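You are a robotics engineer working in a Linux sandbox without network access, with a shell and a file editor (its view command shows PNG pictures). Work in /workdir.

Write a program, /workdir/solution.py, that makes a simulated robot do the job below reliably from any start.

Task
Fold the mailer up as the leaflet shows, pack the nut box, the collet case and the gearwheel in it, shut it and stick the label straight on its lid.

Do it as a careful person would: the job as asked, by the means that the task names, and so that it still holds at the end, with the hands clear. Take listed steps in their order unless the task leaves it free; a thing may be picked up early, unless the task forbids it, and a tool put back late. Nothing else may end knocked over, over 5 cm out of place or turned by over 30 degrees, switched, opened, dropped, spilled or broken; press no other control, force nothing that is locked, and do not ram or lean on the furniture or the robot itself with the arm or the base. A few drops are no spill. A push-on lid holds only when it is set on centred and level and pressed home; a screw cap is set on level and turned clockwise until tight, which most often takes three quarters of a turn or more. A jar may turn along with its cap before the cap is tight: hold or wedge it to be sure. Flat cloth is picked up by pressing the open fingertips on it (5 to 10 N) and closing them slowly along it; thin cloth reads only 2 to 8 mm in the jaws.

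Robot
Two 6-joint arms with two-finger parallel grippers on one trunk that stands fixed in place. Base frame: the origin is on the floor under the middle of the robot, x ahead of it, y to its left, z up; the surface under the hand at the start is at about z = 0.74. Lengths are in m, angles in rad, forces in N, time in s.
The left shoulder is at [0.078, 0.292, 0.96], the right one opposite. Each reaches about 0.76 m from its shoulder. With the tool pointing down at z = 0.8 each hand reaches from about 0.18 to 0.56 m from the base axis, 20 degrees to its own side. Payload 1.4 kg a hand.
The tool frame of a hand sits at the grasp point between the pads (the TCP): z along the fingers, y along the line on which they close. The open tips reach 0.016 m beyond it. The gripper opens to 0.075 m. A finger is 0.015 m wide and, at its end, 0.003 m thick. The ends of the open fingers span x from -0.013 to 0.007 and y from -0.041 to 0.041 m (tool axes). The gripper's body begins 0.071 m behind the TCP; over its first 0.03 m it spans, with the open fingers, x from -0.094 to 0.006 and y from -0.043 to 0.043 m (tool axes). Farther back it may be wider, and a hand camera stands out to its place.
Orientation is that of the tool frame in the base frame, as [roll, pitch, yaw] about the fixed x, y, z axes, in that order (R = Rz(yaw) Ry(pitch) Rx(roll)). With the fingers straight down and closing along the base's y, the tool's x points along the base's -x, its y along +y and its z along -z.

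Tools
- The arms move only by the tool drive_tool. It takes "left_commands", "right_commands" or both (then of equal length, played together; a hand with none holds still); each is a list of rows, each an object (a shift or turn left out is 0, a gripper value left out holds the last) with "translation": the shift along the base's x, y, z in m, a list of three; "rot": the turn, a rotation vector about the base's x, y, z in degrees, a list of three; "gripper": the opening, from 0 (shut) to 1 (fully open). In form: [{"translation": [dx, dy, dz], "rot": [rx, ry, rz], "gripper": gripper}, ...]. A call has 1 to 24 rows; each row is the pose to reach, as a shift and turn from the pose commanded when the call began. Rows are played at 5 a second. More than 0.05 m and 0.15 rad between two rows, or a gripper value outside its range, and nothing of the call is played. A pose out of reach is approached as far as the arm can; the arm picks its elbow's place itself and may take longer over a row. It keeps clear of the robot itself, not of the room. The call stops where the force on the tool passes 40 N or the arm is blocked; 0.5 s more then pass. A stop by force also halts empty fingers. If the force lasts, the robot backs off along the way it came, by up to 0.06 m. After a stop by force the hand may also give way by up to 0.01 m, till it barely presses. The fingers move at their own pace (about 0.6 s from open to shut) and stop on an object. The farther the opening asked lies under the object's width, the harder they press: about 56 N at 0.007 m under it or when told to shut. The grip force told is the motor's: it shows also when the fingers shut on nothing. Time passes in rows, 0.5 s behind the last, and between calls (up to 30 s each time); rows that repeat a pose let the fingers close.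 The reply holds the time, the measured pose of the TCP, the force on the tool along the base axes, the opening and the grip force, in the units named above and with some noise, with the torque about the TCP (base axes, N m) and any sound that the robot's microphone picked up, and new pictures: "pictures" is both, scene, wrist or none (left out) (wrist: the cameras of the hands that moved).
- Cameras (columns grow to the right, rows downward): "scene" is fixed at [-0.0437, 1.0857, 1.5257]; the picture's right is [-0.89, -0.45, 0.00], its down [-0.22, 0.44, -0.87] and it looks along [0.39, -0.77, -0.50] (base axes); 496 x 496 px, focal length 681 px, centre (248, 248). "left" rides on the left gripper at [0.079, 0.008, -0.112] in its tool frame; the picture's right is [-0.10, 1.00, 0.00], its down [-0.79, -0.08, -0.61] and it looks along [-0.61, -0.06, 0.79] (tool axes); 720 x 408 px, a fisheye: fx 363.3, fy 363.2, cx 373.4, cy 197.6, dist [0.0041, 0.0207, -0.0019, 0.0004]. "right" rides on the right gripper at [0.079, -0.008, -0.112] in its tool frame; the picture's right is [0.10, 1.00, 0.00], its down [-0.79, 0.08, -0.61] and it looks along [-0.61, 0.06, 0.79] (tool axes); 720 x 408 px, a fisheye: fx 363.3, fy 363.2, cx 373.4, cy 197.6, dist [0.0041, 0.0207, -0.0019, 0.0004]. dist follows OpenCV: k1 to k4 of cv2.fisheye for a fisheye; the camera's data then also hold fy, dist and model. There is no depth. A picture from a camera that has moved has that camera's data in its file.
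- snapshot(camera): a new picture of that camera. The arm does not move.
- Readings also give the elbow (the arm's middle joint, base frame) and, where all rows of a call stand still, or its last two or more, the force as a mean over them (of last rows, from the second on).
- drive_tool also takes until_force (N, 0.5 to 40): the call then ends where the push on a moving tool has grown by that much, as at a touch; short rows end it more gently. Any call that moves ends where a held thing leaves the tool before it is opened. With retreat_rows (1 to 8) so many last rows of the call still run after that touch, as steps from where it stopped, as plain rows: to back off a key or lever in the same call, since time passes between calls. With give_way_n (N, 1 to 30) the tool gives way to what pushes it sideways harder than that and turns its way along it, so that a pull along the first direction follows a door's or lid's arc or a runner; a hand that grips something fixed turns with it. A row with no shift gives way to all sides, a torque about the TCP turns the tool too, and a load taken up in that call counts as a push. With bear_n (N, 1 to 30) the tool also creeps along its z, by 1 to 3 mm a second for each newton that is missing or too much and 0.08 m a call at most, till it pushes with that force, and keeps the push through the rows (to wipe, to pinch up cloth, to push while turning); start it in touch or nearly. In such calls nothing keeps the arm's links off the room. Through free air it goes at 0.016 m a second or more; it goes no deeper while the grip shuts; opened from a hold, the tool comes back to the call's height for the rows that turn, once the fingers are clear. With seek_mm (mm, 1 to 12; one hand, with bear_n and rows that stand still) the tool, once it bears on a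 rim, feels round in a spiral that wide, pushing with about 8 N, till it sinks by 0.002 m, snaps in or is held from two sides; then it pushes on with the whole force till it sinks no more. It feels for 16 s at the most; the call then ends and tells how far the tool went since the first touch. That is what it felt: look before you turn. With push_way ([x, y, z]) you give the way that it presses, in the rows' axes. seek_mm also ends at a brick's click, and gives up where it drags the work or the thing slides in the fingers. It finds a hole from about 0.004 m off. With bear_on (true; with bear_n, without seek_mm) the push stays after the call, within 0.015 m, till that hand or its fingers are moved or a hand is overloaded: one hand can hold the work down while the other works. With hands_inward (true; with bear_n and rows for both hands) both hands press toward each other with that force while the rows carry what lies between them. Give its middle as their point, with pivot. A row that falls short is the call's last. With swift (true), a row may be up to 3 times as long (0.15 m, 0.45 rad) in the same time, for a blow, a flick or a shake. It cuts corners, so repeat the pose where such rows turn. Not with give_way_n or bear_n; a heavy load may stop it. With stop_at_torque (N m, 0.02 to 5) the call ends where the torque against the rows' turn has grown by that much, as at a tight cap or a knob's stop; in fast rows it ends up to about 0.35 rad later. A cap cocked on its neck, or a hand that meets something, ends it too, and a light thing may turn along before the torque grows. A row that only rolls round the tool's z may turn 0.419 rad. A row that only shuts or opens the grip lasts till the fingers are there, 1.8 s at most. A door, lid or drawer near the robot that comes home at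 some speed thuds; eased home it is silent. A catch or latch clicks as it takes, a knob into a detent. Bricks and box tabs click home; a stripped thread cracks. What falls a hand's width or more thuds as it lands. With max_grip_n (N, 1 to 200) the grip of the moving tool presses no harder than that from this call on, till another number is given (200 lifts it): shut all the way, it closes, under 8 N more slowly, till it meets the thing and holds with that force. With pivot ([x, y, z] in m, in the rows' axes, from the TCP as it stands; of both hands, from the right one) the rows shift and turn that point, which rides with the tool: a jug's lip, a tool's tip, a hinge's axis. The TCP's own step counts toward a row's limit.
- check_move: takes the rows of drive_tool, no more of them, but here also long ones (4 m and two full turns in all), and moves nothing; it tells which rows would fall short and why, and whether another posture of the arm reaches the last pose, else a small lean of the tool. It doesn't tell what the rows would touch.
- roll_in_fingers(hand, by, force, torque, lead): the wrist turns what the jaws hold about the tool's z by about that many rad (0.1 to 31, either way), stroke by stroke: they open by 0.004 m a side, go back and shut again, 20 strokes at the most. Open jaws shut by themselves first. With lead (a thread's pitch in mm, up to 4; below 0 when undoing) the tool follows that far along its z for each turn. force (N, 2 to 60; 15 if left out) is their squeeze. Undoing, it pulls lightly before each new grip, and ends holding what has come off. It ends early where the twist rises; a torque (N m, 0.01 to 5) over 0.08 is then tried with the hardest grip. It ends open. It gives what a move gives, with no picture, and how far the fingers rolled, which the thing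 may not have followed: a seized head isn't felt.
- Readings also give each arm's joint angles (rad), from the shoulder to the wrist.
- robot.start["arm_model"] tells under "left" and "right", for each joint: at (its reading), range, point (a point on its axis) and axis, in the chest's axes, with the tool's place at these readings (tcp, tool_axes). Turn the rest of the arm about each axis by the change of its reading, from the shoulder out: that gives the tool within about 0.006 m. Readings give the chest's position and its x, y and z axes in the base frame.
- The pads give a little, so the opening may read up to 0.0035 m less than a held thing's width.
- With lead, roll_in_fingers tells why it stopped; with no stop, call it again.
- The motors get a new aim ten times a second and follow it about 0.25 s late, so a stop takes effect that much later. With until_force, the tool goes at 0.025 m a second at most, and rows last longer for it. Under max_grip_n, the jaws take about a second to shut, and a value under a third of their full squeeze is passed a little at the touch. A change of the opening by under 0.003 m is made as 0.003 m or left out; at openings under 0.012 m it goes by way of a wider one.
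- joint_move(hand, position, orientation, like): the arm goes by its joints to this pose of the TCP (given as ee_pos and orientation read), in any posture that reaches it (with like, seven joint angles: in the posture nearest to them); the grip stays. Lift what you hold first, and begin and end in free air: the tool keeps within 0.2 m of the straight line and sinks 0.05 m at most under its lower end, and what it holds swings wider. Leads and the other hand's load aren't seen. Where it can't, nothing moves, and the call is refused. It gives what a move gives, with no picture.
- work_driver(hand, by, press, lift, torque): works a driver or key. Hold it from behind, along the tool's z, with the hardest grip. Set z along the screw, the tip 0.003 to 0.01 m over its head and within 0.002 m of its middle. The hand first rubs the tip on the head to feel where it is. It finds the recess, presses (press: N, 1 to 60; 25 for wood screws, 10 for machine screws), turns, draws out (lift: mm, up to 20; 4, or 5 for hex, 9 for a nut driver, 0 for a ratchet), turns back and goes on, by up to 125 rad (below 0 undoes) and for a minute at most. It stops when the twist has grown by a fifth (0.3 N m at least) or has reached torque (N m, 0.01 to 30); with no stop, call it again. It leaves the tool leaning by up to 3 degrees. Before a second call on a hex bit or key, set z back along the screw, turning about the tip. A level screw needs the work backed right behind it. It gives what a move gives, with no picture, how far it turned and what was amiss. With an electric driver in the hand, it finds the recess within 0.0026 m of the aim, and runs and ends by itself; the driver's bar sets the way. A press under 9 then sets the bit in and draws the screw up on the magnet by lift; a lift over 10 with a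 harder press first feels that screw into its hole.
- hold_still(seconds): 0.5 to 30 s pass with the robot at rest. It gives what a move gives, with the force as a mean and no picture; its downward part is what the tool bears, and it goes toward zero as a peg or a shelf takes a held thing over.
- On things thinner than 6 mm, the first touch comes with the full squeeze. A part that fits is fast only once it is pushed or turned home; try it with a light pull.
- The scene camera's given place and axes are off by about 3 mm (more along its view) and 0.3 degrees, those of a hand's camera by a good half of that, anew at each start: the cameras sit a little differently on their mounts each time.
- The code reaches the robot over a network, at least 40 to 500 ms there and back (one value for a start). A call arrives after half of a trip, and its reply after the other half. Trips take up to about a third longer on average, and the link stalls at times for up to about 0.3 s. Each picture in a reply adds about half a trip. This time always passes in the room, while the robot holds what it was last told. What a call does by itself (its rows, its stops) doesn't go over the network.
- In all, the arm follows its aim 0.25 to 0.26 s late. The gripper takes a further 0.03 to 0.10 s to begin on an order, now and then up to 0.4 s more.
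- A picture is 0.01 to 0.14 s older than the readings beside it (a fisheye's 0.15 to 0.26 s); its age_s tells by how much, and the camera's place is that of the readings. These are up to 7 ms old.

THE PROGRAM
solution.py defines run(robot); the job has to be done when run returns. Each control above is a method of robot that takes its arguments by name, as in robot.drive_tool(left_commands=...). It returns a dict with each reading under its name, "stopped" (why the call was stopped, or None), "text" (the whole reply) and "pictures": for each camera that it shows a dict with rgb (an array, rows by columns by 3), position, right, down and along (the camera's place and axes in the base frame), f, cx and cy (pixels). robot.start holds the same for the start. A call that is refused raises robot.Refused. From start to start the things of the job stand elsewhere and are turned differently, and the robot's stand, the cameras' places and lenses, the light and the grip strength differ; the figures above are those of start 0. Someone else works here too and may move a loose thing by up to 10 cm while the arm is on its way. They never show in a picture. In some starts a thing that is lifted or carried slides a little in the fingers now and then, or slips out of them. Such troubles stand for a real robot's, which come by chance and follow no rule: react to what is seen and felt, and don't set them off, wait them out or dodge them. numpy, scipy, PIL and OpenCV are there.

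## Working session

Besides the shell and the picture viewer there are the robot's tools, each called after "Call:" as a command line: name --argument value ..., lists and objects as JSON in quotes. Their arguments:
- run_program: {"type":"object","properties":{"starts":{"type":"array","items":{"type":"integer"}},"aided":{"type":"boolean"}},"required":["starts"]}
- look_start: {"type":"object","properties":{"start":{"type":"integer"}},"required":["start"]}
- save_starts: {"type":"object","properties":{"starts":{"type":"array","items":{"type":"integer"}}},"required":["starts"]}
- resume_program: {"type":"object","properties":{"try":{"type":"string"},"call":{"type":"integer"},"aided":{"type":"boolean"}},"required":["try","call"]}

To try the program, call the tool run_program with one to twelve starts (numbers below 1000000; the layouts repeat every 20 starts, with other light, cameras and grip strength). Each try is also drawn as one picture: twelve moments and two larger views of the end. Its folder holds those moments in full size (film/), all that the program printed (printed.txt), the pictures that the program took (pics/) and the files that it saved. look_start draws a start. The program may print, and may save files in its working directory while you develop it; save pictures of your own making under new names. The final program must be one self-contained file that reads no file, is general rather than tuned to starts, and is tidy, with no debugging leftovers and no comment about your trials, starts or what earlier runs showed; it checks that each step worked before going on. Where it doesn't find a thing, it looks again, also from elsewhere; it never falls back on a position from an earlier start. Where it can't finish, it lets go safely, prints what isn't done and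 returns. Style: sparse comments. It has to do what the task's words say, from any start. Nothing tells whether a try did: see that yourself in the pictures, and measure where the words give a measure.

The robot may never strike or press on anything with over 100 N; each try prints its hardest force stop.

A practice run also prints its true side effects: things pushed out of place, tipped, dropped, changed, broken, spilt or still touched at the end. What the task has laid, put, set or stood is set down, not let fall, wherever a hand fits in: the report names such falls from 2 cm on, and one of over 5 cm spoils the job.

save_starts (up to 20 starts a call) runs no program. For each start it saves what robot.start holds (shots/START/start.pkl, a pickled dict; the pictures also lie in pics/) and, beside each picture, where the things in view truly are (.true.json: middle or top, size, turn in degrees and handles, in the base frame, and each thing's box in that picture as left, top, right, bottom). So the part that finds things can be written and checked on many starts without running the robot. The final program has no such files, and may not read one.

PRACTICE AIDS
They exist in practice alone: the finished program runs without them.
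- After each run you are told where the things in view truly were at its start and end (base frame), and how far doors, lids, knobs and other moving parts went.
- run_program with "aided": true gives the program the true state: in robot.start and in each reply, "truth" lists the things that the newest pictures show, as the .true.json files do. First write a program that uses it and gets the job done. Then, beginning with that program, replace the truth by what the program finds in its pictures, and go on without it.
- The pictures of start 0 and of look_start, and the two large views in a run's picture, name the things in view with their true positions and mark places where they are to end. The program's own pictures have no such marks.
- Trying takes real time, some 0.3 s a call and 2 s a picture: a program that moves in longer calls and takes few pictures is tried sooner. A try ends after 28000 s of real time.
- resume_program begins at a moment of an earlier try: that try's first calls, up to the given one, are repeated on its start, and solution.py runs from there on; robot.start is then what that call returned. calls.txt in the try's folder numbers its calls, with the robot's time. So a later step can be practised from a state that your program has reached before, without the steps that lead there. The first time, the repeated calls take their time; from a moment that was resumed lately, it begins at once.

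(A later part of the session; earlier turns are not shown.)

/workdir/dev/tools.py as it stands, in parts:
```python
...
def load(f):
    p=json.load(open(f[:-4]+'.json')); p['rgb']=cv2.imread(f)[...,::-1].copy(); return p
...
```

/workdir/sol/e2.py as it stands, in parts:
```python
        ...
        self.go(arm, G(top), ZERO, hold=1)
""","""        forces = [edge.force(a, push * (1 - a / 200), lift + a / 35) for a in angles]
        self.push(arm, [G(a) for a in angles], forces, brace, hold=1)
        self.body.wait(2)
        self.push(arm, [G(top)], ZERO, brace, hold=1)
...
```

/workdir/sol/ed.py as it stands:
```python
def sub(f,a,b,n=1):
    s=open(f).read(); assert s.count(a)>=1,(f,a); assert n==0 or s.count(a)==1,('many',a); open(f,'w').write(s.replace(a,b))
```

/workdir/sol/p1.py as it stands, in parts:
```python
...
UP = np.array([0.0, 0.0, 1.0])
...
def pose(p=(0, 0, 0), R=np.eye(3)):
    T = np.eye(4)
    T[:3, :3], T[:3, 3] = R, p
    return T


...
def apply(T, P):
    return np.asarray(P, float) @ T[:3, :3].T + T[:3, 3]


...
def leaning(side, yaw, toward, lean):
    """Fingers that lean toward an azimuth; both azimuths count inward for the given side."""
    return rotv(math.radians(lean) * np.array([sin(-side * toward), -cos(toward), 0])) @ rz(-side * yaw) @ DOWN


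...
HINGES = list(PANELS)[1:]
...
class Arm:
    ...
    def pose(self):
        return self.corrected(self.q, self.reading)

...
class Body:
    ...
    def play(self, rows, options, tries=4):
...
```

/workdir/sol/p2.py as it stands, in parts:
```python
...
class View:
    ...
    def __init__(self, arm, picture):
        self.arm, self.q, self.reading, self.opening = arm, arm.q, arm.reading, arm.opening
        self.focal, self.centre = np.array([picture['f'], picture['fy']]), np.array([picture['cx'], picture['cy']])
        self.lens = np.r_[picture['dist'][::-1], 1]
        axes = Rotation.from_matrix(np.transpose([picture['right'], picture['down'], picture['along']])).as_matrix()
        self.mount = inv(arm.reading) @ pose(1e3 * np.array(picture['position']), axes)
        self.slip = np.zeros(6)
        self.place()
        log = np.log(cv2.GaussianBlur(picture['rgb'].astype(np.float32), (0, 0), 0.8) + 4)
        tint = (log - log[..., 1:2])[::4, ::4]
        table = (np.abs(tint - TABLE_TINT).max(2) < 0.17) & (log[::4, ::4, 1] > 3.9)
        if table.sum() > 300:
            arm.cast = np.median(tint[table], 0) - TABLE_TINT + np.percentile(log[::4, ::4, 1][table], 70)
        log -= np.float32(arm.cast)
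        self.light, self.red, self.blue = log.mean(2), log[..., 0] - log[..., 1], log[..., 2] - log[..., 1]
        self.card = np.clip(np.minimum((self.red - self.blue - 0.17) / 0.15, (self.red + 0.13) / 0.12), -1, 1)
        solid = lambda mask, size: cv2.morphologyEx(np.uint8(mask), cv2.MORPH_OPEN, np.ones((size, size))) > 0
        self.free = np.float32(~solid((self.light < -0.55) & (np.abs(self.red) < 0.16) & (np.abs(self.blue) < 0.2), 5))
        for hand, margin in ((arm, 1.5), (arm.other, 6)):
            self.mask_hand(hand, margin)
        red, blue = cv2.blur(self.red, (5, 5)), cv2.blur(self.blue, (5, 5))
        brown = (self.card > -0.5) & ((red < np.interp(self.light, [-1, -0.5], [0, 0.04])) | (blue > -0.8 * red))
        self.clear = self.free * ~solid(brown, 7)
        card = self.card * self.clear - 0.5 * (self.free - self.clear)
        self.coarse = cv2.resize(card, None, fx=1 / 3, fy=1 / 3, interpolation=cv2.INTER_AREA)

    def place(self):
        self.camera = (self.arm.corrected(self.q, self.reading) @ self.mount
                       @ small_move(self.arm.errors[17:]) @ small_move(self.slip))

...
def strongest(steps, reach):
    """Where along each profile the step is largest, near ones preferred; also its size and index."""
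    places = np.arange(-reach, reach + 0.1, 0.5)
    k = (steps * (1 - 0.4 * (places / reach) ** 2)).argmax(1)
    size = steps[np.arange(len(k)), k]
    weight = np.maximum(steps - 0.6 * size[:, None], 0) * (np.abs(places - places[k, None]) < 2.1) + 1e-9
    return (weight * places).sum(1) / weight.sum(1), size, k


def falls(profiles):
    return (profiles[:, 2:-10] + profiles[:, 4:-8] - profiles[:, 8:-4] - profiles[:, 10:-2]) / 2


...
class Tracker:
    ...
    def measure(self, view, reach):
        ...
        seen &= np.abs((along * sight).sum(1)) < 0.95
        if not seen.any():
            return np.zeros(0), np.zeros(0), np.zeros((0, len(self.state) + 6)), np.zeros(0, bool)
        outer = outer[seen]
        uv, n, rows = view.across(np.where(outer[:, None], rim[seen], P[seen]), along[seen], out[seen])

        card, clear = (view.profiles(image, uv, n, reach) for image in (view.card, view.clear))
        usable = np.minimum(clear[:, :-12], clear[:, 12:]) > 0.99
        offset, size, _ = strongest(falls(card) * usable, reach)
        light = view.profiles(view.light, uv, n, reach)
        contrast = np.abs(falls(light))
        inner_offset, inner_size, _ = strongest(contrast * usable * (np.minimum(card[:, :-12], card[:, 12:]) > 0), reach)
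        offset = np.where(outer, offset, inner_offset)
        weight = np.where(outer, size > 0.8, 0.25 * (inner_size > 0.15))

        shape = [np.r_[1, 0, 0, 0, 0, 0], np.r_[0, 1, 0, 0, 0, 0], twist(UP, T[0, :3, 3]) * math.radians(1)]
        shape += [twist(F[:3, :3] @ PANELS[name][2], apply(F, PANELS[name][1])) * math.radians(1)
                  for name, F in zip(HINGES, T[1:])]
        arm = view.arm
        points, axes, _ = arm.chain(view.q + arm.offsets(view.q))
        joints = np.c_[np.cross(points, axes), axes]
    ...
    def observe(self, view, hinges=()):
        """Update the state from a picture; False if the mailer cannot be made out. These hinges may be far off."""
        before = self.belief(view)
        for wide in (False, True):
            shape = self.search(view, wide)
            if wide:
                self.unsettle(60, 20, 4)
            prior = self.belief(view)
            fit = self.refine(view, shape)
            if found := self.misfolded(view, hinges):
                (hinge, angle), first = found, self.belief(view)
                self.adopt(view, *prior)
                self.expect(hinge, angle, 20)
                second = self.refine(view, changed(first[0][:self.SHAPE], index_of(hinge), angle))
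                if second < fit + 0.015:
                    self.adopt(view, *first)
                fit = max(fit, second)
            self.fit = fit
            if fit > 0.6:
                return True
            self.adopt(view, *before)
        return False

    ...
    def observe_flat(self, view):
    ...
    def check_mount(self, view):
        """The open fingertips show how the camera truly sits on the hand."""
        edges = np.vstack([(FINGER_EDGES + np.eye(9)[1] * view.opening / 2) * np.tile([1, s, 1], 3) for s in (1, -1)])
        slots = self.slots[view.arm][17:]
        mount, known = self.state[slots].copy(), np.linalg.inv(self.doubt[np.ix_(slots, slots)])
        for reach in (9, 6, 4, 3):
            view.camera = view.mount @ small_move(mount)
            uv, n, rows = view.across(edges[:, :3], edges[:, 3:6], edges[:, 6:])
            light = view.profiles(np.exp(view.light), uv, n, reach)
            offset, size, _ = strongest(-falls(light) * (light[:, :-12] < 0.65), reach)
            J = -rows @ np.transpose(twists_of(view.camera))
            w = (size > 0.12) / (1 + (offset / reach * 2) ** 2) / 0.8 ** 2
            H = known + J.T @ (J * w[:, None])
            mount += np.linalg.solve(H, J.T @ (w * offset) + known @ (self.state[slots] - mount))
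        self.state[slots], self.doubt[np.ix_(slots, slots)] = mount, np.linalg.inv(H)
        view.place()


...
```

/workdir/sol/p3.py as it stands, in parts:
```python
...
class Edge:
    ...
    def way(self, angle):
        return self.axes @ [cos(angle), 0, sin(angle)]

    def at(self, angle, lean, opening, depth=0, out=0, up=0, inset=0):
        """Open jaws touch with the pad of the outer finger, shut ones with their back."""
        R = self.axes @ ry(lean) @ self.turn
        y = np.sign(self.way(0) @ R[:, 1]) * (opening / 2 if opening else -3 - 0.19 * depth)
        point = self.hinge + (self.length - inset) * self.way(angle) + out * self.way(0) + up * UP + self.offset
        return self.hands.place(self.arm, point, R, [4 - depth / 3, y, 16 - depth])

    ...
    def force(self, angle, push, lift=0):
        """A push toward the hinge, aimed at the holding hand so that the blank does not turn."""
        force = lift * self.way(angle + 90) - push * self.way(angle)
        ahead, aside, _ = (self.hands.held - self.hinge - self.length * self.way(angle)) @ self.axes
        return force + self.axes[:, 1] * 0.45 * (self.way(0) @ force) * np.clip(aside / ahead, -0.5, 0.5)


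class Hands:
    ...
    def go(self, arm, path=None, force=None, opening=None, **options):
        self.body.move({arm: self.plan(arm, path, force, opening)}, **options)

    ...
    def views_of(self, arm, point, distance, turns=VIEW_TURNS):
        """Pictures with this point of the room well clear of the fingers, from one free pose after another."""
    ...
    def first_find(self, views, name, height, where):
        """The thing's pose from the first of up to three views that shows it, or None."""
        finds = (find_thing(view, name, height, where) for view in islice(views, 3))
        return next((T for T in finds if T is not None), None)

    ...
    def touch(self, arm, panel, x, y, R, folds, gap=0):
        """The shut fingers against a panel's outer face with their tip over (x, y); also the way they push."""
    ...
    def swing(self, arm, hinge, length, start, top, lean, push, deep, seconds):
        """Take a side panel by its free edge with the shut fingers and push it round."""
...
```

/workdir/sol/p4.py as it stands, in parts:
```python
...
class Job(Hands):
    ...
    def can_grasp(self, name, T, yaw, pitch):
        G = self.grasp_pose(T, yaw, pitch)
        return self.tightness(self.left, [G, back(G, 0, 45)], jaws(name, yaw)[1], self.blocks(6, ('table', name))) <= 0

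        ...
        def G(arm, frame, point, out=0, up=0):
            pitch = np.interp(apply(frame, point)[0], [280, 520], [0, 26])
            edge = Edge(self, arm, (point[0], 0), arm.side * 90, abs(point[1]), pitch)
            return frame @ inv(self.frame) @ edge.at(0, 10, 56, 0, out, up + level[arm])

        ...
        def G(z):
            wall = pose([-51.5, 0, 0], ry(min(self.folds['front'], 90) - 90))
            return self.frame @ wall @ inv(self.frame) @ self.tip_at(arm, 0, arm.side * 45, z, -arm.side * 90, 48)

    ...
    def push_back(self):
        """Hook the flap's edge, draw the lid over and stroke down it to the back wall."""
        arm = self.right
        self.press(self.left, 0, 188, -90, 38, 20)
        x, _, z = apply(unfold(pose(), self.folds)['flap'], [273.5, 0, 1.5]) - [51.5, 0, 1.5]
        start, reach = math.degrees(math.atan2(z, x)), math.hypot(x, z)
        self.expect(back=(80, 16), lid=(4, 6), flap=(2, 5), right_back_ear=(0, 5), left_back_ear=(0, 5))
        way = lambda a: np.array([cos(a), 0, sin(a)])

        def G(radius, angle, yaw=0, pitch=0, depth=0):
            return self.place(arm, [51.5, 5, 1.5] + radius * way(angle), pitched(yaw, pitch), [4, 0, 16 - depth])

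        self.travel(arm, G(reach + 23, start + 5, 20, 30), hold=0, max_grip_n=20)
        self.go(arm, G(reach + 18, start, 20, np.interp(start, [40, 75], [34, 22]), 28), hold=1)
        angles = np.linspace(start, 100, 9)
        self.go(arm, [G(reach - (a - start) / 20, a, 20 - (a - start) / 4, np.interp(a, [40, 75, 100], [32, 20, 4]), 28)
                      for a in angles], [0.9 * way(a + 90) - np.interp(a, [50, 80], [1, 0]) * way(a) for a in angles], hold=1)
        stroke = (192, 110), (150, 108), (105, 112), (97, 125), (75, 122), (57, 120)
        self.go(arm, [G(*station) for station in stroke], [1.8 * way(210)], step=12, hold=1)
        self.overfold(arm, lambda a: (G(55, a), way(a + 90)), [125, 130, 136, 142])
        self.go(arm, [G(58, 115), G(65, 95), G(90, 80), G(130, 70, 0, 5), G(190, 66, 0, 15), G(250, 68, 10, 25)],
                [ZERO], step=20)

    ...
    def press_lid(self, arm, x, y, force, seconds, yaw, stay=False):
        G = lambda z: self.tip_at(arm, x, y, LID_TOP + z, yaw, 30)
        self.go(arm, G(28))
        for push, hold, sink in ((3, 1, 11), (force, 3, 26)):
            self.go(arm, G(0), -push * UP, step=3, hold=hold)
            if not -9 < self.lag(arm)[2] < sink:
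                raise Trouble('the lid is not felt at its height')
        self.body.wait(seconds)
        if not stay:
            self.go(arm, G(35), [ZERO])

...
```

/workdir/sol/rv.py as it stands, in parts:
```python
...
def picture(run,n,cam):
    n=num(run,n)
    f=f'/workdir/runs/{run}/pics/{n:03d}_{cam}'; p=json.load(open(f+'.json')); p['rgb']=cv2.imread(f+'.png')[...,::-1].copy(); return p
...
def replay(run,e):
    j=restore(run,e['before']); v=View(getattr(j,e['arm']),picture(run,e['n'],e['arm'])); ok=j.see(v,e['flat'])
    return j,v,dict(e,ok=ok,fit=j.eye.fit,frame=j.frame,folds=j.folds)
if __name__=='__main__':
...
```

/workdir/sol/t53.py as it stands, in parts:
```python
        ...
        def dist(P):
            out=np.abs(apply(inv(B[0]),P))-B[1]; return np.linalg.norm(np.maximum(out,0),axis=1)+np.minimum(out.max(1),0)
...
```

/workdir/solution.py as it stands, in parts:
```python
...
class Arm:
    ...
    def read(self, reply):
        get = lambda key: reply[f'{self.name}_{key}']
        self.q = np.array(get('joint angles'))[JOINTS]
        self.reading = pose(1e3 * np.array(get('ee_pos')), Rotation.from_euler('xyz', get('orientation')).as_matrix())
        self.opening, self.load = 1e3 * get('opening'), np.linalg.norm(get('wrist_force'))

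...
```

```bash
cd /workdir/sol; cat p1.py
```

```text
"""Fold the mailer, pack it, shut it and label it.

Lengths are in mm, forces in N, joint angles in rad and all other angles in degrees.
The mailer's frame lies under the middle of its base: x toward the lid, y to the left, z up.
"""
import math
import re
from contextlib import suppress
from functools import partial
from itertools import chain, islice

import cv2
import numpy as np
from scipy.linalg import block_diag
from scipy.spatial.distance import cdist
from scipy.spatial.transform import Rotation

TABLE = 740.0
UP = np.array([0.0, 0.0, 1.0])
DOWN = np.diag([-1.0, 1.0, -1.0])


class Trouble(Exception):
    """A step did not go as planned."""


# ---------------------------------------------------------------- geometry

def sin(a):
    return math.sin(math.radians(a))


def cos(a):
    return math.cos(math.radians(a))


def rotv(v):
    return cv2.Rodrigues(np.array(v, float))[0]


def logr(R):
    return Rotation.from_matrix(R).as_rotvec()


def rx(a):
    return rotv([math.radians(a), 0, 0])


def ry(a):
    return rotv([0, math.radians(a), 0])


def rz(a):
    return rotv([0, 0, math.radians(a)])


def pose(p=(0, 0, 0), R=np.eye(3)):
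    T = np.eye(4)
    T[:3, :3], T[:3, 3] = R, p
    return T


def inv(T):
    return pose(-T[:3, :3].T @ T[:3, 3], T[:3, :3].T)


def apply(T, P):
    return np.asarray(P, float) @ T[:3, :3].T + T[:3, 3]


def heading(T):
    return math.degrees(math.atan2(T[1, 0], T[0, 0]))


def on_table(x, y, yaw=0):
    return pose([x, y, TABLE], rz(yaw))


def offset(A, B):
    """Pose B as seen from pose A on the table: x, y and heading."""
    T = inv(A) @ B
    return np.array([T[0, 3], T[1, 3], heading(T)])


def gap(A, B):
    """Distance and angle between two poses."""
    return np.linalg.norm(B[:3, 3] - A[:3, 3]), math.degrees(np.linalg.norm(logr(B[:3, :3] @ A[:3, :3].T)))


def between(A, B, u):
    return pose(A[:3, 3] + (B[:3, 3] - A[:3, 3]) * u, rotv(logr(B[:3, :3] @ A[:3, :3].T) * u) @ A[:3, :3])


def row_count(A, B, step, turn):
    d, a = gap(A, B)
    return max(1, math.ceil(max(d / step, a / turn) - 1e-6))


def back(T, d, up=0):
    """The tool pose T drawn back along the fingers and raised."""
    return pose(up * UP - d * T[:3, 2]) @ T


def pitched(yaw, pitch, roll=0):
    return rz(yaw) @ ry(-pitch) @ rx(roll) @ DOWN


def leaning(side, yaw, toward, lean):
    """Fingers that lean toward an azimuth; both azimuths count inward for the given side."""
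    return rotv(math.radians(lean) * np.array([sin(-side * toward), -cos(toward), 0])) @ rz(-side * yaw) @ DOWN


# ---------------------------------------------------------------- the blank

CARD = 3.0


def cut_blank():
    """Each panel as (parent, point on its hinge, hinge axis, outline)."""
    def mirrored(half):
        return half + [(x, -y) for x, y in half[::-1] if y]

    notch = [(-116.5 + 10 * cos(a), 10 * sin(a)) for a in (0, 30, 60, 90)]
    panels = {
        'base': (None, (0, 0), (1, 0), mirrored([(-51.5, 83.2), (51.5, 83.2)])),
        'front': ('base', (-51.5, 0), (-1, 0), mirrored(notch + [(-116.5, 80), (-51.5, 80)])),
        'back': ('base', (51.5, 0), (1, 0), mirrored([(51.5, 80), (116.5, 80)])),
        'lid': ('back', (116.5, 0), (1, 0), mirrored([(116.5, 72.5), (215.5, 72.5)])),
        'flap': ('lid', (215.5, 0), (1, 0), mirrored([(215.5, 68), (258, 68), (266, 65), (272, 59), (275, 50)]))}
    ear = [(54.5, 80), (54.5, 125), (57, 128), (99, 128), (112, 105), (114.5, 80)]
    inner = [(-49, 155.1), (-46.5, 218.1), (-9, 218.1), (-9, 221), (9, 221), (9, 218.1), (46.5, 218.1), (49, 155.1)]
    wing = [(118.5, 72.5), (121, 83), (128, 97), (141, 113), (157, 125), (165, 128), (190, 128), (209, 72.5)]
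    for n, s in (('left ', 1), ('right ', -1)):
        for name, parent, y, outline in (
                ('front ear', 'front', 80, [(-x, y) for x, y in ear]), ('back ear', 'back', 80, ear),
                ('outer', 'base', 83.2, [(-53, 83.2), (-53, 148.3), (53, 148.3), (53, 83.2)]),
                ('top', n + 'outer', 148.3, [(-49, 148.3), (-49, 155.1), (49, 155.1), (49, 148.3)]),
                ('inner', n + 'top', 155.1, inner), ('wing', 'lid', 72.5, wing)):
            panels[n + name] = (parent, (0, s * y), (0, s), [(x, s * y) for x, y in outline])
    return {name: (parent, np.r_[hinge, CARD / 2], np.array([d[1], -d[0], 0.0]), np.array(outline, np.float32))
            for name, (parent, hinge, d, outline) in panels.items()}


PANELS = cut_blank()
HINGES = list(PANELS)[1:]


def unfold(frame, folds):
    """The frame of each panel, to be applied to its coordinates on the flat blank."""
    T = {'base': frame}
    for name in HINGES:
        parent, hinge, axis, _ = PANELS[name]
        R = rotv(axis * math.radians(folds.get(name, 0)))
        T[name] = T[parent] @ pose(hinge - R @ hinge, R)
    return T


# ---------------------------------------------------------------- arms

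JOINTS = [0, 1, 3, 4, 5, 6]
STIFFNESS = 1e3 * np.array([80, 80, 80, 10, 10, 10.0])
# How far off each arm may be: joint zeros, joint gains, shoulder shift and tilt, camera shift and turn.
ARM_DOUBT = np.r_[0.015, 0.02, 0.02, 0.035, 0.035, 0.045, [0.008] * 6, 2, 2, 2, 0.008, 0.018, 1.8, 1.8, 4, [0.003] * 3]
TURN_WEIGHT = 30
TRUNK = 168, 848  # its front face and its top
TIP = np.array([-3.0, 0, 16])
FINGER = np.array([(-3, 2, 12, 5), (0, 3, 0, 5), (-16, 3, 0, 5)] + [(x, 5, -20, 6) for x in (-2, -19, -36)]
                  + [(x, 8, -38, 8) for x in (-4, -32, -60)] + [(x, 15, -53, 14) for x in (-8, -46, -84)], float)
PALM = np.array([(x, y, -71, 15) for x in (-81, -55, -30, -5) for y in (-31, 0, 31)]
                + [(-44, 0, z, 36) for z in (-115, -155)] + [(-44, 0, z, 50) for z in (-205, -265)]
                + [(15, 0, -126, 13), (42, 0, -126, 13), (83, 0, -119, 27)], float)


def hand_parts(opening):
    """Spheres (x, y, z, radius) in the tool frame: two fingers and the rest of the hand."""
    return [(FINGER + [0, opening / 2, 0, 0]) * [1, s, 1, 1] for s in (1, -1)] + [PALM]


class Arm:
    """The kinematics of one arm, its errors, its readings and what it was last told."""

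    def __init__(self, name, start):
        model, chest = start['arm_model'][name], np.array(start['chest position'])
        self.name, self.side = name, 1 if name == 'left' else -1
        self.q0, self.limits = np.array(model['at'])[JOINTS], np.array(model['range'])[JOINTS] + [0.08, -0.08]
        self.limits[2, 0] = 0.4  # a straight elbow misreads forces
        self.points = 1e3 * (np.array(model['point'])[JOINTS] + chest)
        self.axes = np.array(model['axis'])[JOINTS]
        self.axes /= np.linalg.norm(self.axes, axis=1)[:, None]
        self.cross = np.cross(np.eye(3), self.axes[:, None])
        self.tool = pose(1e3 * (model['tcp'] + chest), Rotation.from_matrix(np.transpose(model['tool_axes'])).as_matrix())
        self.errors = np.zeros(len(ARM_DOUBT))
        self.contact = TIP
        self.cast = np.full(3, 4.7)
        self.read(start)
        self.forget()
        self.in_step = True

    def read(self, reply):
        get = lambda key: reply[f'{self.name}_{key}']
        self.q = np.array(get('joint angles'))[JOINTS]
        self.reading = pose(1e3 * np.array(get('ee_pos')), Rotation.from_euler('xyz', get('orientation')).as_matrix())
        self.opening, self.load = 1e3 * get('opening'), np.linalg.norm(get('wrist_force'))

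    def forget(self):
        """After a stop the arm stands where it is, and its aim is not exactly known."""
        self.command, self.goal, self.force, self.torque = self.reading, self.pose(), np.zeros(3), np.zeros(3)
        self.in_step = False

    def chain(self, q):
        """Joint points, joint axes and tool pose, for one posture or many."""
        a = (np.asarray(q) - self.q0)[..., None, None]
        T = np.zeros(a.shape[:-2] + (4, 4))
        T[..., :3, :3] = np.eye(3) + np.sin(a) * self.cross + (1 - np.cos(a)) * (self.cross @ self.cross)
        T[..., :3, 3] = self.points - (T[..., :3, :3] @ self.points[..., None])[..., 0]
        T[..., 3, 3] = 1
        for i in range(1, 6):
            T[..., i, :, :] = T[..., i - 1, :, :] @ T[..., i, :, :]
        R = T[..., :3, :3]
        return ((R @ self.points[..., None])[..., 0] + T[..., :3, 3], (R @ self.axes[..., None])[..., 0],
                T[..., 5, :, :] @ self.tool)

    def fk(self, q):
        return self.chain(q)[2]

    def jacobian(self, q):
        """The tool pose, and how each joint shifts the contact point and turns the tool."""
        points, axes, T = self.chain(q)
        return T, np.vstack([np.cross(axes, apply(T, self.contact) - points).T, axes.T])

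    def ik(self, G, q, rounds=40):
        """The posture for pose G and by how much it misses. At a limit the turn gives way, not the contact point."""
        for _ in range(rounds):
            T, J = self.jacobian(q)
            J[3:] *= TURN_WEIGHT
            miss = np.r_[apply(G - T, self.contact), TURN_WEIGHT * cv2.Rodrigues(G[:3, :3] @ T[:3, :3].T)[0].ravel()]
            for _ in range(3):
                dq = np.linalg.solve(J.T @ J + (3 + 5 * np.linalg.norm(miss)) * np.eye(6), J.T @ miss)
                barred = (q <= self.limits[:, 0]) & (dq < 0) | (q >= self.limits[:, 1]) & (dq > 0)
                if not barred.any():
                    break
                J[:, barred] = 0
            if np.abs(dq).max() < 1e-4:
                break
            q = np.clip(q + dq / max(1, np.abs(dq).max() / 0.4), *self.limits.T)
        return q, np.linalg.norm(miss)

    def posture(self, G):
        return min((self.ik(G, q) for q in (self.q, self.q0)), key=lambda found: round(found[1]))

    def offsets(self, q):
        return self.errors[:6] + self.errors[6:12] * (q - self.q0)

    def shoulder(self):
        R = rotv([*self.errors[15:17], 0])
        return pose(self.errors[12:15] + self.points[0] - R @ self.points[0], R)

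    def corrected(self, q, reading):
        return self.shoulder() @ self.fk(q + self.offsets(q)) @ inv(self.fk(q)) @ reading

    def pose(self):
        return self.corrected(self.q, self.reading)

    def lag(self):
        return apply(self.goal, self.contact) - apply(self.pose(), self.contact)

    def command_for(self, G, q, force):
        """The pose to ask for, so that the soft arm truly is at G while it pushes with this force."""
        G = inv(self.shoulder()) @ G
        for _ in range(4):
            q, miss = self.ik(G, q)
            if miss > 15:
                raise Trouble(f'a pose is out of reach of the {self.name} hand')
            bend = self.jacobian(q)[1].T @ np.r_[force, self.torque] / STIFFNESS
            asked = np.clip(q - self.offsets(q) + bend, *(self.limits + [-0.06, 0.06]).T)
            centres, radii = self.spheres([q, asked], 50)
            beyond = centres[..., ::2] - TRUNK
            depth = (radii + 4 - np.linalg.norm(np.maximum(beyond, 0), axis=2) - np.minimum(beyond.max(2), 0)).max()
            if depth < 0.5:
                break
            point, R = apply(G, self.contact), ry(min(depth / 2, 6))  # lean away from the trunk
            G = pose(point - R @ point, R) @ G
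        return self.fk(asked), q

    def spheres(self, Q, opening):
        """Centres and radii of spheres that fill the hand and the forearm, for each posture."""
        points, _, T = self.chain(Q)
        hand = np.vstack(hand_parts(opening))
        centres = hand[:, :3] @ T[:, :3, :3].transpose(0, 2, 1) + T[:, None, :3, 3]
        u = np.array([0, 0.3, 0.6, 0.9])[:, None]
        return (np.concatenate([centres, points[:, 3:4] * (1 - u) + points[:, 2:3] * u], 1),
                np.r_[hand[:, 3], [48] * len(u)])


def block(frame, low, high, margin):
    low, high = np.array(low, float), np.array(high, float)
    return frame @ pose((low + high) / 2), (high - low) / 2, margin


def clearance(P, blocks):
    """How far each point stays outside the margins round these blocks."""
    frames, half, margin = map(np.array, zip(*blocks))
    out = np.abs((P - frames[:, None, :3, 3]) @ frames[:, :3, :3]) - half[:, None]
    return (np.sqrt((np.maximum(out, 0) ** 2).sum(2)) + np.minimum(out.max(2), 0) - margin[:, None]).min(0)


class Body:
    """Plays paths of true tool poses, with forces, on the two arms."""

    def __init__(self, robot):
        self.robot = robot
        self.left, self.right = self.arms = Arm('left', robot.start), Arm('right', robot.start)
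        self.left.other, self.right.other = self.right, self.left
        self.clicks = 0

    def call(self, tool, **arguments):
        try:
            reply = getattr(self.robot, tool)(**arguments)
        except self.robot.Refused as refusal:
            raise Trouble(str(refusal)) from None
        if 'left_ee_pos' in reply:
            for arm in self.arms:
                arm.read(reply)
        self.clicks += bool(re.search(r'heard.*click', reply['text']))
        return reply

    def wait(self, seconds):
        self.call('hold_still', seconds=seconds)

    def move(self, plans, step=30, turn=7, hold=0, **options):
        """Each plan is (poses, force, opening); force and opening are one value or a list with one for each pose.

        A single force is reached gradually, at the end of the move.
        """
        ways = {arm: [arm.goal] + plan[0] for arm, plan in plans.items()}
        marks = []
        for i in range(len(next(iter(ways.values()))) - 1):
            n = max(row_count(way[i], way[i + 1], step, turn) for way in ways.values())
            marks += [(i, k / n) for k in range(1, n + 1)]
        marks += marks[-1:] * hold
        rows, last = [], {arm: arm.command for arm in plans}
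        q, start = {arm: arm.q for arm in plans}, {arm: arm.force for arm in plans}
        for k, (i, u) in enumerate(marks):
            row = {}
            for arm, (_, force, opening) in plans.items():
                listed = lambda v: v[min(max(i - 1, 0), len(v) - 1)] * (1 - u) + v[min(i, len(v) - 1)] * u
                if np.ndim(force) == 2:
                    arm.force = listed(force)
                elif force is not None:
                    arm.force = start[arm] + (force - start[arm]) * (k + 1) / len(marks)
                arm.goal = between(ways[arm][i], ways[arm][i + 1], u)
                command, q[arm] = arm.command_for(arm.goal, q[arm], arm.force)
                row[arm] = command, listed(opening) if np.ndim(opening) else opening
            rows += self.rows_to(last, row, 45, 8)
            last = {arm: row[arm][0] for arm in plans}
        self.play(rows, options)

    @staticmethod
    def rows_to(poses, row, step, turn):
        n = max(row_count(poses[arm], row[arm][0], step, turn) for arm in row)
        return [{arm: (between(poses[arm], T, k / n), opening) for arm, (T, opening) in row.items()}
                for k in range(1, n + 1)]

    def play(self, rows, options, tries=4):
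        while rows:
            commands = {}
            for arm in rows[0]:
                commands[arm.name + '_commands'] = listed = []
                for T, opening in (row[arm] for row in rows[:24]):
                    listed.append({'translation': ((T[:3, 3] - arm.command[:3, 3]) / 1e3).tolist(),
                                   'rot': np.degrees(logr(T[:3, :3] @ arm.command[:3, :3].T)).tolist()})
                    if opening is not None:
                        listed[-1]['gripper'] = float(np.clip(opening / 75, 0, 1))
                arm.command = T
            reply = self.call('drive_tool', **commands, **options)
            why = reply['stopped'] or ''
            if 'left the tool' in why and tries:
                idle = {arm: (arm.command, None) for arm in self.arms}
                rows = [{**idle, **row} for row in rows[int(re.findall(r'\d+', why)[0]) - 1:]]
                for arm in self.arms:
                    arm.command, arm.in_step = arm.reading, False
                rows[:1] = self.rows_to({arm: arm.command for arm in self.arms}, rows[0], 20, 4)
                tries -= 1
                continue
            short = re.search(r'^(left|right) hand.*', reply['text'], re.M)
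            if why or short:
                for arm in self.arms:
                    arm.forget()
                raise Trouble(why or short[0])
            rows = rows[24:]

    def get_in_step(self, arm):
        """In free air, make the robot's aim exactly the one that is kept here."""
        if not arm.in_step:
            like = np.zeros(7)
            like[JOINTS] = arm.q
            with suppress(Trouble):
                self.call('joint_move', hand=arm.name, position=(arm.command[:3, 3] / 1e3).tolist(), like=like.tolist(),
                          orientation=Rotation.from_matrix(arm.command[:3, :3]).as_euler('xyz').tolist())
                arm.in_step = True

    def intrusion(self, arm, Q, opening, blocks):
        """How far the arm reaches into the margins round the blocks and the other arm, for each posture."""
        centres, radii = arm.spheres(np.atleast_2d(Q), opening)
        P = centres.reshape(-1, 3)
        others, sizes = arm.other.spheres([arm.other.q + arm.other.offsets(arm.other.q)], arm.other.opening)
        nearest = np.minimum(clearance(P, blocks), (cdist(P, others[0]) - sizes - 20).min(1))
        return (radii - nearest.reshape(len(centres), -1)).max(1)

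    def route(self, arm, G, opening, blocks):
        """Postures that lead to pose G and keep clear of things."""
        first = arm.ik(arm.goal, arm.q)[0]
        last, miss = arm.posture(G)
        if miss > 15:
            raise Trouble(f'a pose is out of reach of the {arm.name} hand')
        at_start, at_end = self.intrusion(arm, [first, last], opening, blocks)

        def judge(vias):
            stops = [first, *vias, last]
            Q = np.vstack([np.linspace(a, b, 2 + int(np.abs(b - a) @ [16, 16, 14, 10, 8, 5]))[:-1]
                           for a, b in zip(stops, stops[1:])] + [last])
            run = np.r_[0, np.cumsum(np.linalg.norm(np.diff(Q, axis=0) * [400, 400, 350, 250, 200, 120], axis=1))]
            allowed = np.maximum(0, np.maximum(at_start - run / 4, at_end - (run[-1] - run) / 4))
            excess = np.maximum(0, self.intrusion(arm, Q, opening, blocks) - allowed)
            return (excess ** 2).sum() + run[-1] / 30, excess.max(), vias, Q

        best = judge(np.linspace(first, last, 4)[1:3])
        if best[1] > 2:
            backs = (0, 0), (50, 20), (20, 80), (70, 130)
            outs, ins = ([arm.ik(back(T, *b), q, 15)[0] for b in backs] for T, q in ((arm.goal, first), (G, last)))
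            best = min([best] + [judge(np.array([a, b])) for a in outs for b in ins], key=lambda found: found[0])
        random = np.random.default_rng(0)
        for k in range(250):
            if best[1] < 3:
                break
            shift = random.normal(size=(2, 6)) * (random.random((2, 6)) < 0.5) * (0.08, 0.3)[k % 2]
            best = min(best, judge(np.clip(best[2] + shift, *arm.limits.T)), key=lambda found: found[0])
        return list(arm.fk(best[3][1:-1])) + [G], best[1]
```

```bash
cd /workdir/sol; export OMP_NUM_THREADS=1 OPENBLAS_NUM_THREADS=1; ./mk final; cat > lint.py <<'E'
import ast,re,collections
src=open('/workdir/solution.py').read(); t=ast.parse(src)
names=collections.Counter(re.findall(r'[A-Za-z_]\w*',src))
for n in ast.walk(t):
    if isinstance(n,(ast.FunctionDef,ast.ClassDef)) and names[n.name]<2: print('unused def',n.name)
    if isinstance(n,(ast.Import,ast.ImportFrom)):
        for a in n.names:
            if names[a.asname or a.name]<2: print('unused import',a.name)
    if isinstance(n,ast.FunctionDef):
        loads={x.id for x in ast.walk(n) if isinstance(x,ast.Name) and isinstance(x.ctx,ast.Load)}
        stores={x.id for x in ast.walk(n) if isinstance(x,ast.Name) and isinstance(x.ctx,ast.Store)}|{a.arg for a in n.args.args}
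        u=stores-loads-{'_','self'}
        if u: print('unused in',n.name,u)
for n in t.body:
    if isinstance(n,ast.Assign):
        for x in ast.walk(n):
            if isinstance(x,ast.Name) and isinstance(x.ctx,ast.Store) and names[x.id]<2: print('unused const',x.id)
st={x.attr for x in ast.walk(t) if isinstance(x,ast.Attribute) and isinstance(x.ctx,ast.Store)}; ld={x.attr for x in ast.walk(t) if isinstance(x,ast.Attribute) and isinstance(x.ctx,ast.Load)}
print('attrs never read',st-ld)
# defaults never overridden
calls=collections.defaultdict(list)
for n in ast.walk(t):
    if isinstance(n,ast.Call): calls[n.func.attr if isinstance(n.func,ast.Attribute) else getattr(n.func,'id','')].append(n)
for n in ast.walk(t):
    if isinstance(n,ast.FunctionDef) and n.args.defaults:
        args=[a.arg for a in n.args.args if a.arg!='self']
        for a in args[len(args)-len(n.args.defaults):]:
            i=args.index(a)
            if not any(len(c.args)>i or any(k.arg in(a,None) for k in c.keywords) or any(isinstance(x,ast.Starred) for x in c.args) for c in calls[n.name]): print('default only',n.name,a)
print('long',[(i+1,len(l)) for i,l in enumerate(src.split('\n')) if len(l)>120])
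E
python3 lint.py
python3 - <<'E'
import pickle,glob,numpy as np
z=[]
for f in glob.glob('/workdir/runs/12[1259]_*/log.pkl'):
    L=pickle.load(open(f,'rb')); C=L['calls']
    for i,c in enumerate(C):
        if c['tool']=='hold_still' and 'press_lid' in c['where'][-2]+c['where'][-1]:
            p=C[i-1]; a=p['arms']['l']; k=np.r_[a['contact'],1]; z.append((round(-a['force'][2]),((a['goal']-a['pose'])@k)[2]))
z=np.array(z)
for F in(7,10): v=z[z[:,0]==F,1]; print(F,len(v),np.percentile(v,[0,5,50,95,100]).round(1))
E
```

```text
attrs never read {'fit'}
default only play tries
long [(191, 122), (726, 121), (855, 122), (1029, 124), (1131, 123), (1167, 122), (1458, 122), (1640, 125), (1651, 125), (1678, 126), (1760, 122), (1904, 126), (1906, 129), (1939, 126), (1943, 128), (1959, 128), (1984, 123), (2024, 121)]
7 274 [-3.7  1.4  3.8  6.5 37.8]
10 91 [-0.6  5.3  6.6  8.4 56.3]
```

```bash
cd /workdir/sol; export OMP_NUM_THREADS=1 OPENBLAS_NUM_THREADS=1; python3 - <<'E'
import pickle,glob,numpy as np
for f in sorted(glob.glob('/workdir/runs/12[1259]_*/log.pkl')):
    L=pickle.load(open(f,'rb')); C=L['calls']
    for i,c in enumerate(C):
        if c['tool']=='hold_still' and 'press_lid' in c['where'][-2]+c['where'][-1]:
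            out=[]
            for p in C[i-2:i]:
                a=p['arms']['l']; k=np.r_[a['contact'],1]; out.append(((a['goal']-a['pose'])@k)[:3].round(0))
            if out[1][2]>11: print(f.split('/')[3],L['end'],c['n'],c['where'],out)
E
```

```text
121_start35 finished 721 ['shut_lid:1848', 'press_lid:1892', 'wait:314'] [array([ 9., -5., 12.]), array([ 9., -5., 12.])]
125_start62 NOT DONE sticking the label on 798 ['shut_lid:1892', 'press_lid:1936', 'wait:327'] [array([ 26., -25.,  49.]), array([ 26., -25.,  49.])]
125_start62 NOT DONE sticking the label on 809 ['shut_lid:1892', 'press_lid:1936', 'wait:327'] [array([ 30., -28.,  56.]), array([ 30., -28.,  56.])]
125_start62 NOT DONE sticking the label on 979 ['stick_label:1952', 'smooth_label:1999', 'press_lid:1936', 'wait:327'] [array([16., -4., 10.]), array([ 23., -17.,  28.])]
125_start62 NOT DONE sticking the label on 984 ['stick_label:1952', 'smooth_label:1999', 'press_lid:1936', 'wait:327'] [array([17.,  2.,  6.]), array([ 25., -12.,  31.])]
125_start62 NOT DONE sticking the label on 989 ['stick_label:1952', 'smooth_label:1999', 'press_lid:1936', 'wait:327'] [array([19.,  3.,  8.]), array([ 27., -11.,  38.])]
```

```bash
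cd /workdir/sol; export OMP_NUM_THREADS=1 OPENBLAS_NUM_THREADS=1; python3 rp.py 125_62 a 13 18 | cut -c1-900; awk 'length>120 {print FILENAME":"FNR": "$0}' p?.py
```

```text
== 125_start62 NOT DONE sticking the label on t2586
13@657 flap74^125 | 14@685 Lw49^88 | 15@719 Rw89^152 | 16@750 lid64^86 Lw-10 Li85 Lt94 flap60 | 16@777 lid40^73 Lw-5 flap83 | 16@802 lid38^74 | 17@812 lid51 flap73 !!the label is not in the fingers @stick_label:1951.lay_label:1981 n836 | 17@844  !!the label is not in the fingers @stick_label:1951.lay_label:1981 n866 | 17@873 lid53^62 !!the label is not in the fingers @stick_label:1951.lay_label:1981 n894 | 17@901 flap59^73 !!the label does not lie straight on the lid @stick_label:1952.smooth_label:2004 n957 | 17@969 flap74 !!the label does not lie straight on the lid @stick_label:1952.smooth_label:2004 n993
p1.py:191:         self.tool = pose(1e3 * (model['tcp'] + chest), Rotation.from_matrix(np.transpose(model['tool_axes'])).as_matrix())
p2.py:288:         inner_offset, inner_size, _ = strongest(contrast * usable * (np.minimum(card[:, :-12], card[:, 12:]) > 0), reach)
p2.py:417:         like = np.minimum(np.minimum(view.light + shade + 0.1, view.red + 0.2) / 0.1, (0.4 - view.red + view.blue) / 0.06)
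p3.py:137:         seen = self.eye.observe_flat(view) if flat else self.eye.observe(view, [h for h in HINGES if h not in self.latched])
p3.py:239:     def follow(self, arm, path, angles, push, most, extra=lambda a: 0, size=3, gain=0.15, within=6, tries=3, braced=False):
p3.py:275:         self.go(arm, [G(a) for a in angles], [edge.force(a, push * (1 - a / 200), lift + a / 35) for a in angles], hold=1)
p4.py:252:         target = next((S for S in spots if self.can_grasp(name, S, 0, 35) and self.can_grasp(name, S, turn, pitch)), None)
p4.py:434:         self.go(arm, [edge.at(a, np.interp(a, [20, 55], [12, 35]), 54, np.interp(a, [30, 55], [depth, 20])) for a in angles],
p4.py:445:             return self.place(arm, apply(T, [177, -116, 1.5]), T[:3, :3] @ np.c_[np.cross(UP, along), UP, along], [-3, 0, 8])
p4.py:472:                       for a in angles], [0.9 * way(a + 90) - np.interp(a, [50, 80], [1, 0]) * way(a) for a in angles], hold=1)
p4.py:554:             self.swing(arm, (-25, s * 155.1), 63, inner + 1, 170, lambda a: np.interp(a, [90, 150], [25, 10]), 1.2, 18, 6)
p4.py:698:             R = leaning(s, toward - np.interp(angle, [0, 80], [30, 75]), toward, np.interp(angle, [0, 70, 130], [48, 60, 66]))
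p4.py:700:             x, y = np.array([(0, 0), (5, -4), (2, 4)][self.attempt % 3]) + (np.interp(angle, [0, 60, 110], [163, 153, 148]), 109)
p4.py:733:             return self.place(arm, point, leaning(1, yaw, yaw, np.interp(lid, [0, 30, 50, 70], [66, 64, 62, 60])), [4, 0, -6])
p4.py:737:             return self.touch(guide, 'flap', np.interp(lid, [50, 64], [261.5, 249.5]), -24, R, {'lid': lid, 'flap': angle}, gap)
p4.py:753:         for stations in ([(46, a) for a in np.linspace(flap, 119, 6)], [(50, 118), (54, 116), (58, 114), (62, 112), (66, 111)]):
p4.py:778:         found = self.first_find(self.views_of(arm, point, 230, turns), name, point[2], lambda p: math.dist(p, point) < 120)
p4.py:818:         x, y, turn = seen - np.clip(seen, (3, -5, -13), (8, 8, 3))  # how a well-held label looks as it droops and twists
```

```bash
cd /workdir/sol; export OMP_NUM_THREADS=1 OPENBLAS_NUM_THREADS=1; python3 - <<'E'
from ed import sub
sub('p4.py',"(force, 3, 26)","(force, 3, 20)")
sub('p1.py',"""        self.tool = pose(1e3 * (model['tcp'] + chest), Rotation.from_matrix(np.transpose(model['tool_axes'])).as_matrix())
""","""        self.tool = pose(1e3 * (model['tcp'] + chest), from_axes(model['tool_axes']))
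""")
sub('p1.py',"""def rx(a):""","""def from_axes(axes):
    return Rotation.from_matrix(np.transpose(axes)).as_matrix()


def rx(a):""")
sub('p2.py',"""        axes = Rotation.from_matrix(np.transpose([picture['right'], picture['down'], picture['along']])).as_matrix()
""","""        axes = from_axes([picture['right'], picture['down'], picture['along']])
""")
sub('p1.py',"""    def play(self, rows, options, tries=4):
        while rows:""","""    def play(self, rows, options):
        \"\"\"Send the rows, and take them up again where a call ended only because card left the fingers.\"\"\"
        tries = 4
        while rows:""")
sub('p2.py',"""            self.fit = fit
""","")
sub('p2.py',"""        contrast = np.abs(falls(light))
        inner_offset, inner_size, _ = strongest(contrast * usable * (np.minimum(card[:, :-12], card[:, 12:]) > 0), reach)
""","""        on_card = np.minimum(card[:, :-12], card[:, 12:]) > 0
        inner_offset, inner_size = strongest(np.abs(falls(light)) * usable * on_card, reach)
""")
sub('p2.py',"offset, size, _ = strongest(falls(card) * usable, reach)","offset, size = strongest(falls(card) * usable, reach)")
sub('p2.py',"offset, size, _ = strongest(-falls(light)","offset, size = strongest(-falls(light)")
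sub('p2.py',"near ones preferred; also its size and index.","near ones preferred, and its size.")
sub('p2.py',"return (weight * places).sum(1) / weight.sum(1), size, k","return (weight * places).sum(1) / weight.sum(1), size")
sub('p2.py',"""        like = np.minimum(np.minimum(view.light + shade + 0.1, view.red + 0.2) / 0.1, (0.4 - view.red + view.blue) / 0.06)
""","""        bright = np.minimum(view.light + shade + 0.1, view.red + 0.2)
        like = np.minimum(bright / 0.1, (0.4 - view.red + view.blue) / 0.06)
""")
sub('p3.py',"""        seen = self.eye.observe_flat(view) if flat else self.eye.observe(view, [h for h in HINGES if h not in self.latched])
""","""        free = [hinge for hinge in HINGES if hinge not in self.latched]
        seen = self.eye.observe_flat(view) if flat else self.eye.observe(view, free)
""")
sub('p3.py',"""extra=lambda a: 0, size=3, gain=0.15, within=6, tries=3, braced=False):""","""extra=lambda a: 0, size=3, gain=0.15, within=6, tries=3,
               braced=False):""")
sub('p3.py',"""        self.go(arm, [G(a) for a in angles], [edge.force(a, push * (1 - a / 200), lift + a / 35) for a in angles], hold=1)
""","""        forces = [edge.force(a, push * (1 - a / 200), lift + a / 35) for a in angles]
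        self.go(arm, [G(a) for a in angles], forces, hold=1)
""")
sub('p4.py',"""        target = next((S for S in spots if self.can_grasp(name, S, 0, 35) and self.can_grasp(name, S, turn, pitch)), None)
""","""        fitting = (S for S in spots if self.can_grasp(name, S, 0, 35) and self.can_grasp(name, S, turn, pitch))
        target = next(fitting, None)
""")
sub('p4.py',"""        self.go(arm, [edge.at(a, np.interp(a, [20, 55], [12, 35]), 54, np.interp(a, [30, 55], [depth, 20])) for a in angles],
                [edge.force(a / 2, np.interp(a, [10, 40], [5, 2]), 0.7) for a in angles], hold=1)
""","""        poses = [edge.at(a, np.interp(a, [20, 55], [12, 35]), 54, np.interp(a, [30, 55], [depth, 20])) for a in angles]
        self.go(arm, poses, [edge.force(a / 2, np.interp(a, [10, 40], [5, 2]), 0.7) for a in angles], hold=1)
""")
sub('p4.py',"""            return self.place(arm, apply(T, [177, -116, 1.5]), T[:3, :3] @ np.c_[np.cross(UP, along), UP, along], [-3, 0, 8])
""","""            R = T[:3, :3] @ np.c_[np.cross(UP, along), UP, along]
            return self.place(arm, apply(T, [177, -116, 1.5]), R, [-3, 0, 8])
""")
sub('p4.py',"""        self.go(arm, [G(reach - (a - start) / 20, a, 20 - (a - start) / 4, np.interp(a, [40, 75, 100], [32, 20, 4]), 28)
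                      for a in angles], [0.9 * way(a + 90) - np.interp(a, [50, 80], [1, 0]) * way(a) for a in angles], hold=1)
""","""        poses = [G(reach - (a - start) / 20, a, 20 - (a - start) / 4, np.interp(a, [40, 75, 100], [32, 20, 4]), 28)
                 for a in angles]
        self.go(arm, poses, [0.9 * way(a + 90) - np.interp(a, [50, 80], [1, 0]) * way(a) for a in angles], hold=1)
""")
sub('p4.py',"""            self.swing(arm, (-25, s * 155.1), 63, inner + 1, 170, lambda a: np.interp(a, [90, 150], [25, 10]), 1.2, 18, 6)
""","""            lean = lambda a: np.interp(a, [90, 150], [25, 10])
            self.swing(arm, (-25, s * 155.1), 63, inner + 1, 170, lean, 1.2, 18, 6)
""")
sub('p4.py',"""            R = leaning(s, toward - np.interp(angle, [0, 80], [30, 75]), toward, np.interp(angle, [0, 70, 130], [48, 60, 66]))
""","""            yaw = toward - np.interp(angle, [0, 80], [30, 75])
            R = leaning(s, yaw, toward, np.interp(angle, [0, 70, 130], [48, 60, 66]))
""")
sub('p4.py',"""            x, y = np.array([(0, 0), (5, -4), (2, 4)][self.attempt % 3]) + (np.interp(angle, [0, 60, 110], [163, 153, 148]), 109)
            return self.touch(arm, wing, x, s * y, R, folds, gap)
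""","""            x, y = ((0, 109), (5, 105), (2, 113))[self.attempt % 3]
            return self.touch(arm, wing, x + np.interp(angle, [0, 60, 110], [163, 153, 148]), s * y, R, folds, gap)
""")
sub('p4.py',"""            return self.place(arm, point, leaning(1, yaw, yaw, np.interp(lid, [0, 30, 50, 70], [66, 64, 62, 60])), [4, 0, -6])
""","""            R = leaning(1, yaw, yaw, np.interp(lid, [0, 30, 50, 70], [66, 64, 62, 60]))
            return self.place(arm, point, R, [4, 0, -6])
""")
sub('p4.py',"""            return self.touch(guide, 'flap', np.interp(lid, [50, 64], [261.5, 249.5]), -24, R, {'lid': lid, 'flap': angle}, gap)
""","""            x = np.interp(lid, [50, 64], [261.5, 249.5])
            return self.touch(guide, 'flap', x, -24, R, {'lid': lid, 'flap': angle}, gap)
""")
sub('p4.py',"""        for stations in ([(46, a) for a in np.linspace(flap, 119, 6)], [(50, 118), (54, 116), (58, 114), (62, 112), (66, 111)]):
""","""        for stations in ([(46, a) for a in np.linspace(flap, 119, 6)],
                         [(50, 118), (54, 116), (58, 114), (62, 112), (66, 111)]):
""")
sub('p4.py',"""        found = self.first_find(self.views_of(arm, point, 230, turns), name, point[2], lambda p: math.dist(p, point) < 120)
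""","""        views = self.views_of(arm, point, 230, turns)
        found = self.first_find(views, name, point[2], lambda p: math.dist(p, point) < 120)
""")
sub('p4.py',"""        x, y, turn = seen - np.clip(seen, (3, -5, -13), (8, 8, 3))  # how a well-held label looks as it droops and twists
""","""        x, y, turn = seen - np.clip(seen, (3, -5, -13), (8, 8, 3))  # a well-held label droops and twists this much
""")
sub('rv.py',"fit=j.eye.fit","fit=0")
E
grep -n "self.start\b" p?.py; ./mk final; python3 lint.py
```

```text
p4.py:37:        self.start, self.packed, self.label = robot.start, [], 'on the dispenser'
attrs never read set()
long []
```

```bash
cd /workdir/sol; python3 - <<'E'
from ed import sub
sub('p4.py',"self.start, self.packed, self.label = robot.start, [], 'on the dispenser'","self.packed, self.label = [], 'on the dispenser'")
E
./mk final; python3 lint.py; cp /workdir/solution.py old/final_a.py; tail -20 /workdir/solution.py
```

```text
attrs never read set()
long []
        self.label, self.shut = 'stuck', False

    def finish(self):
        self.back_off()
        for arm in self.arms:
            self.stand_by(arm)


def run(robot):
    job = Job(robot)
    try:
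        for what, done, action, most in job.steps():
            if not job.achieve(done, action, most):
                print(f'Not done: {what}, and all that follows.')
                break
        else:
            print('The mailer is folded, packed, shut and labelled.')
        job.finish()
    except Trouble as trouble:
        print('Stopped:', trouble)
```

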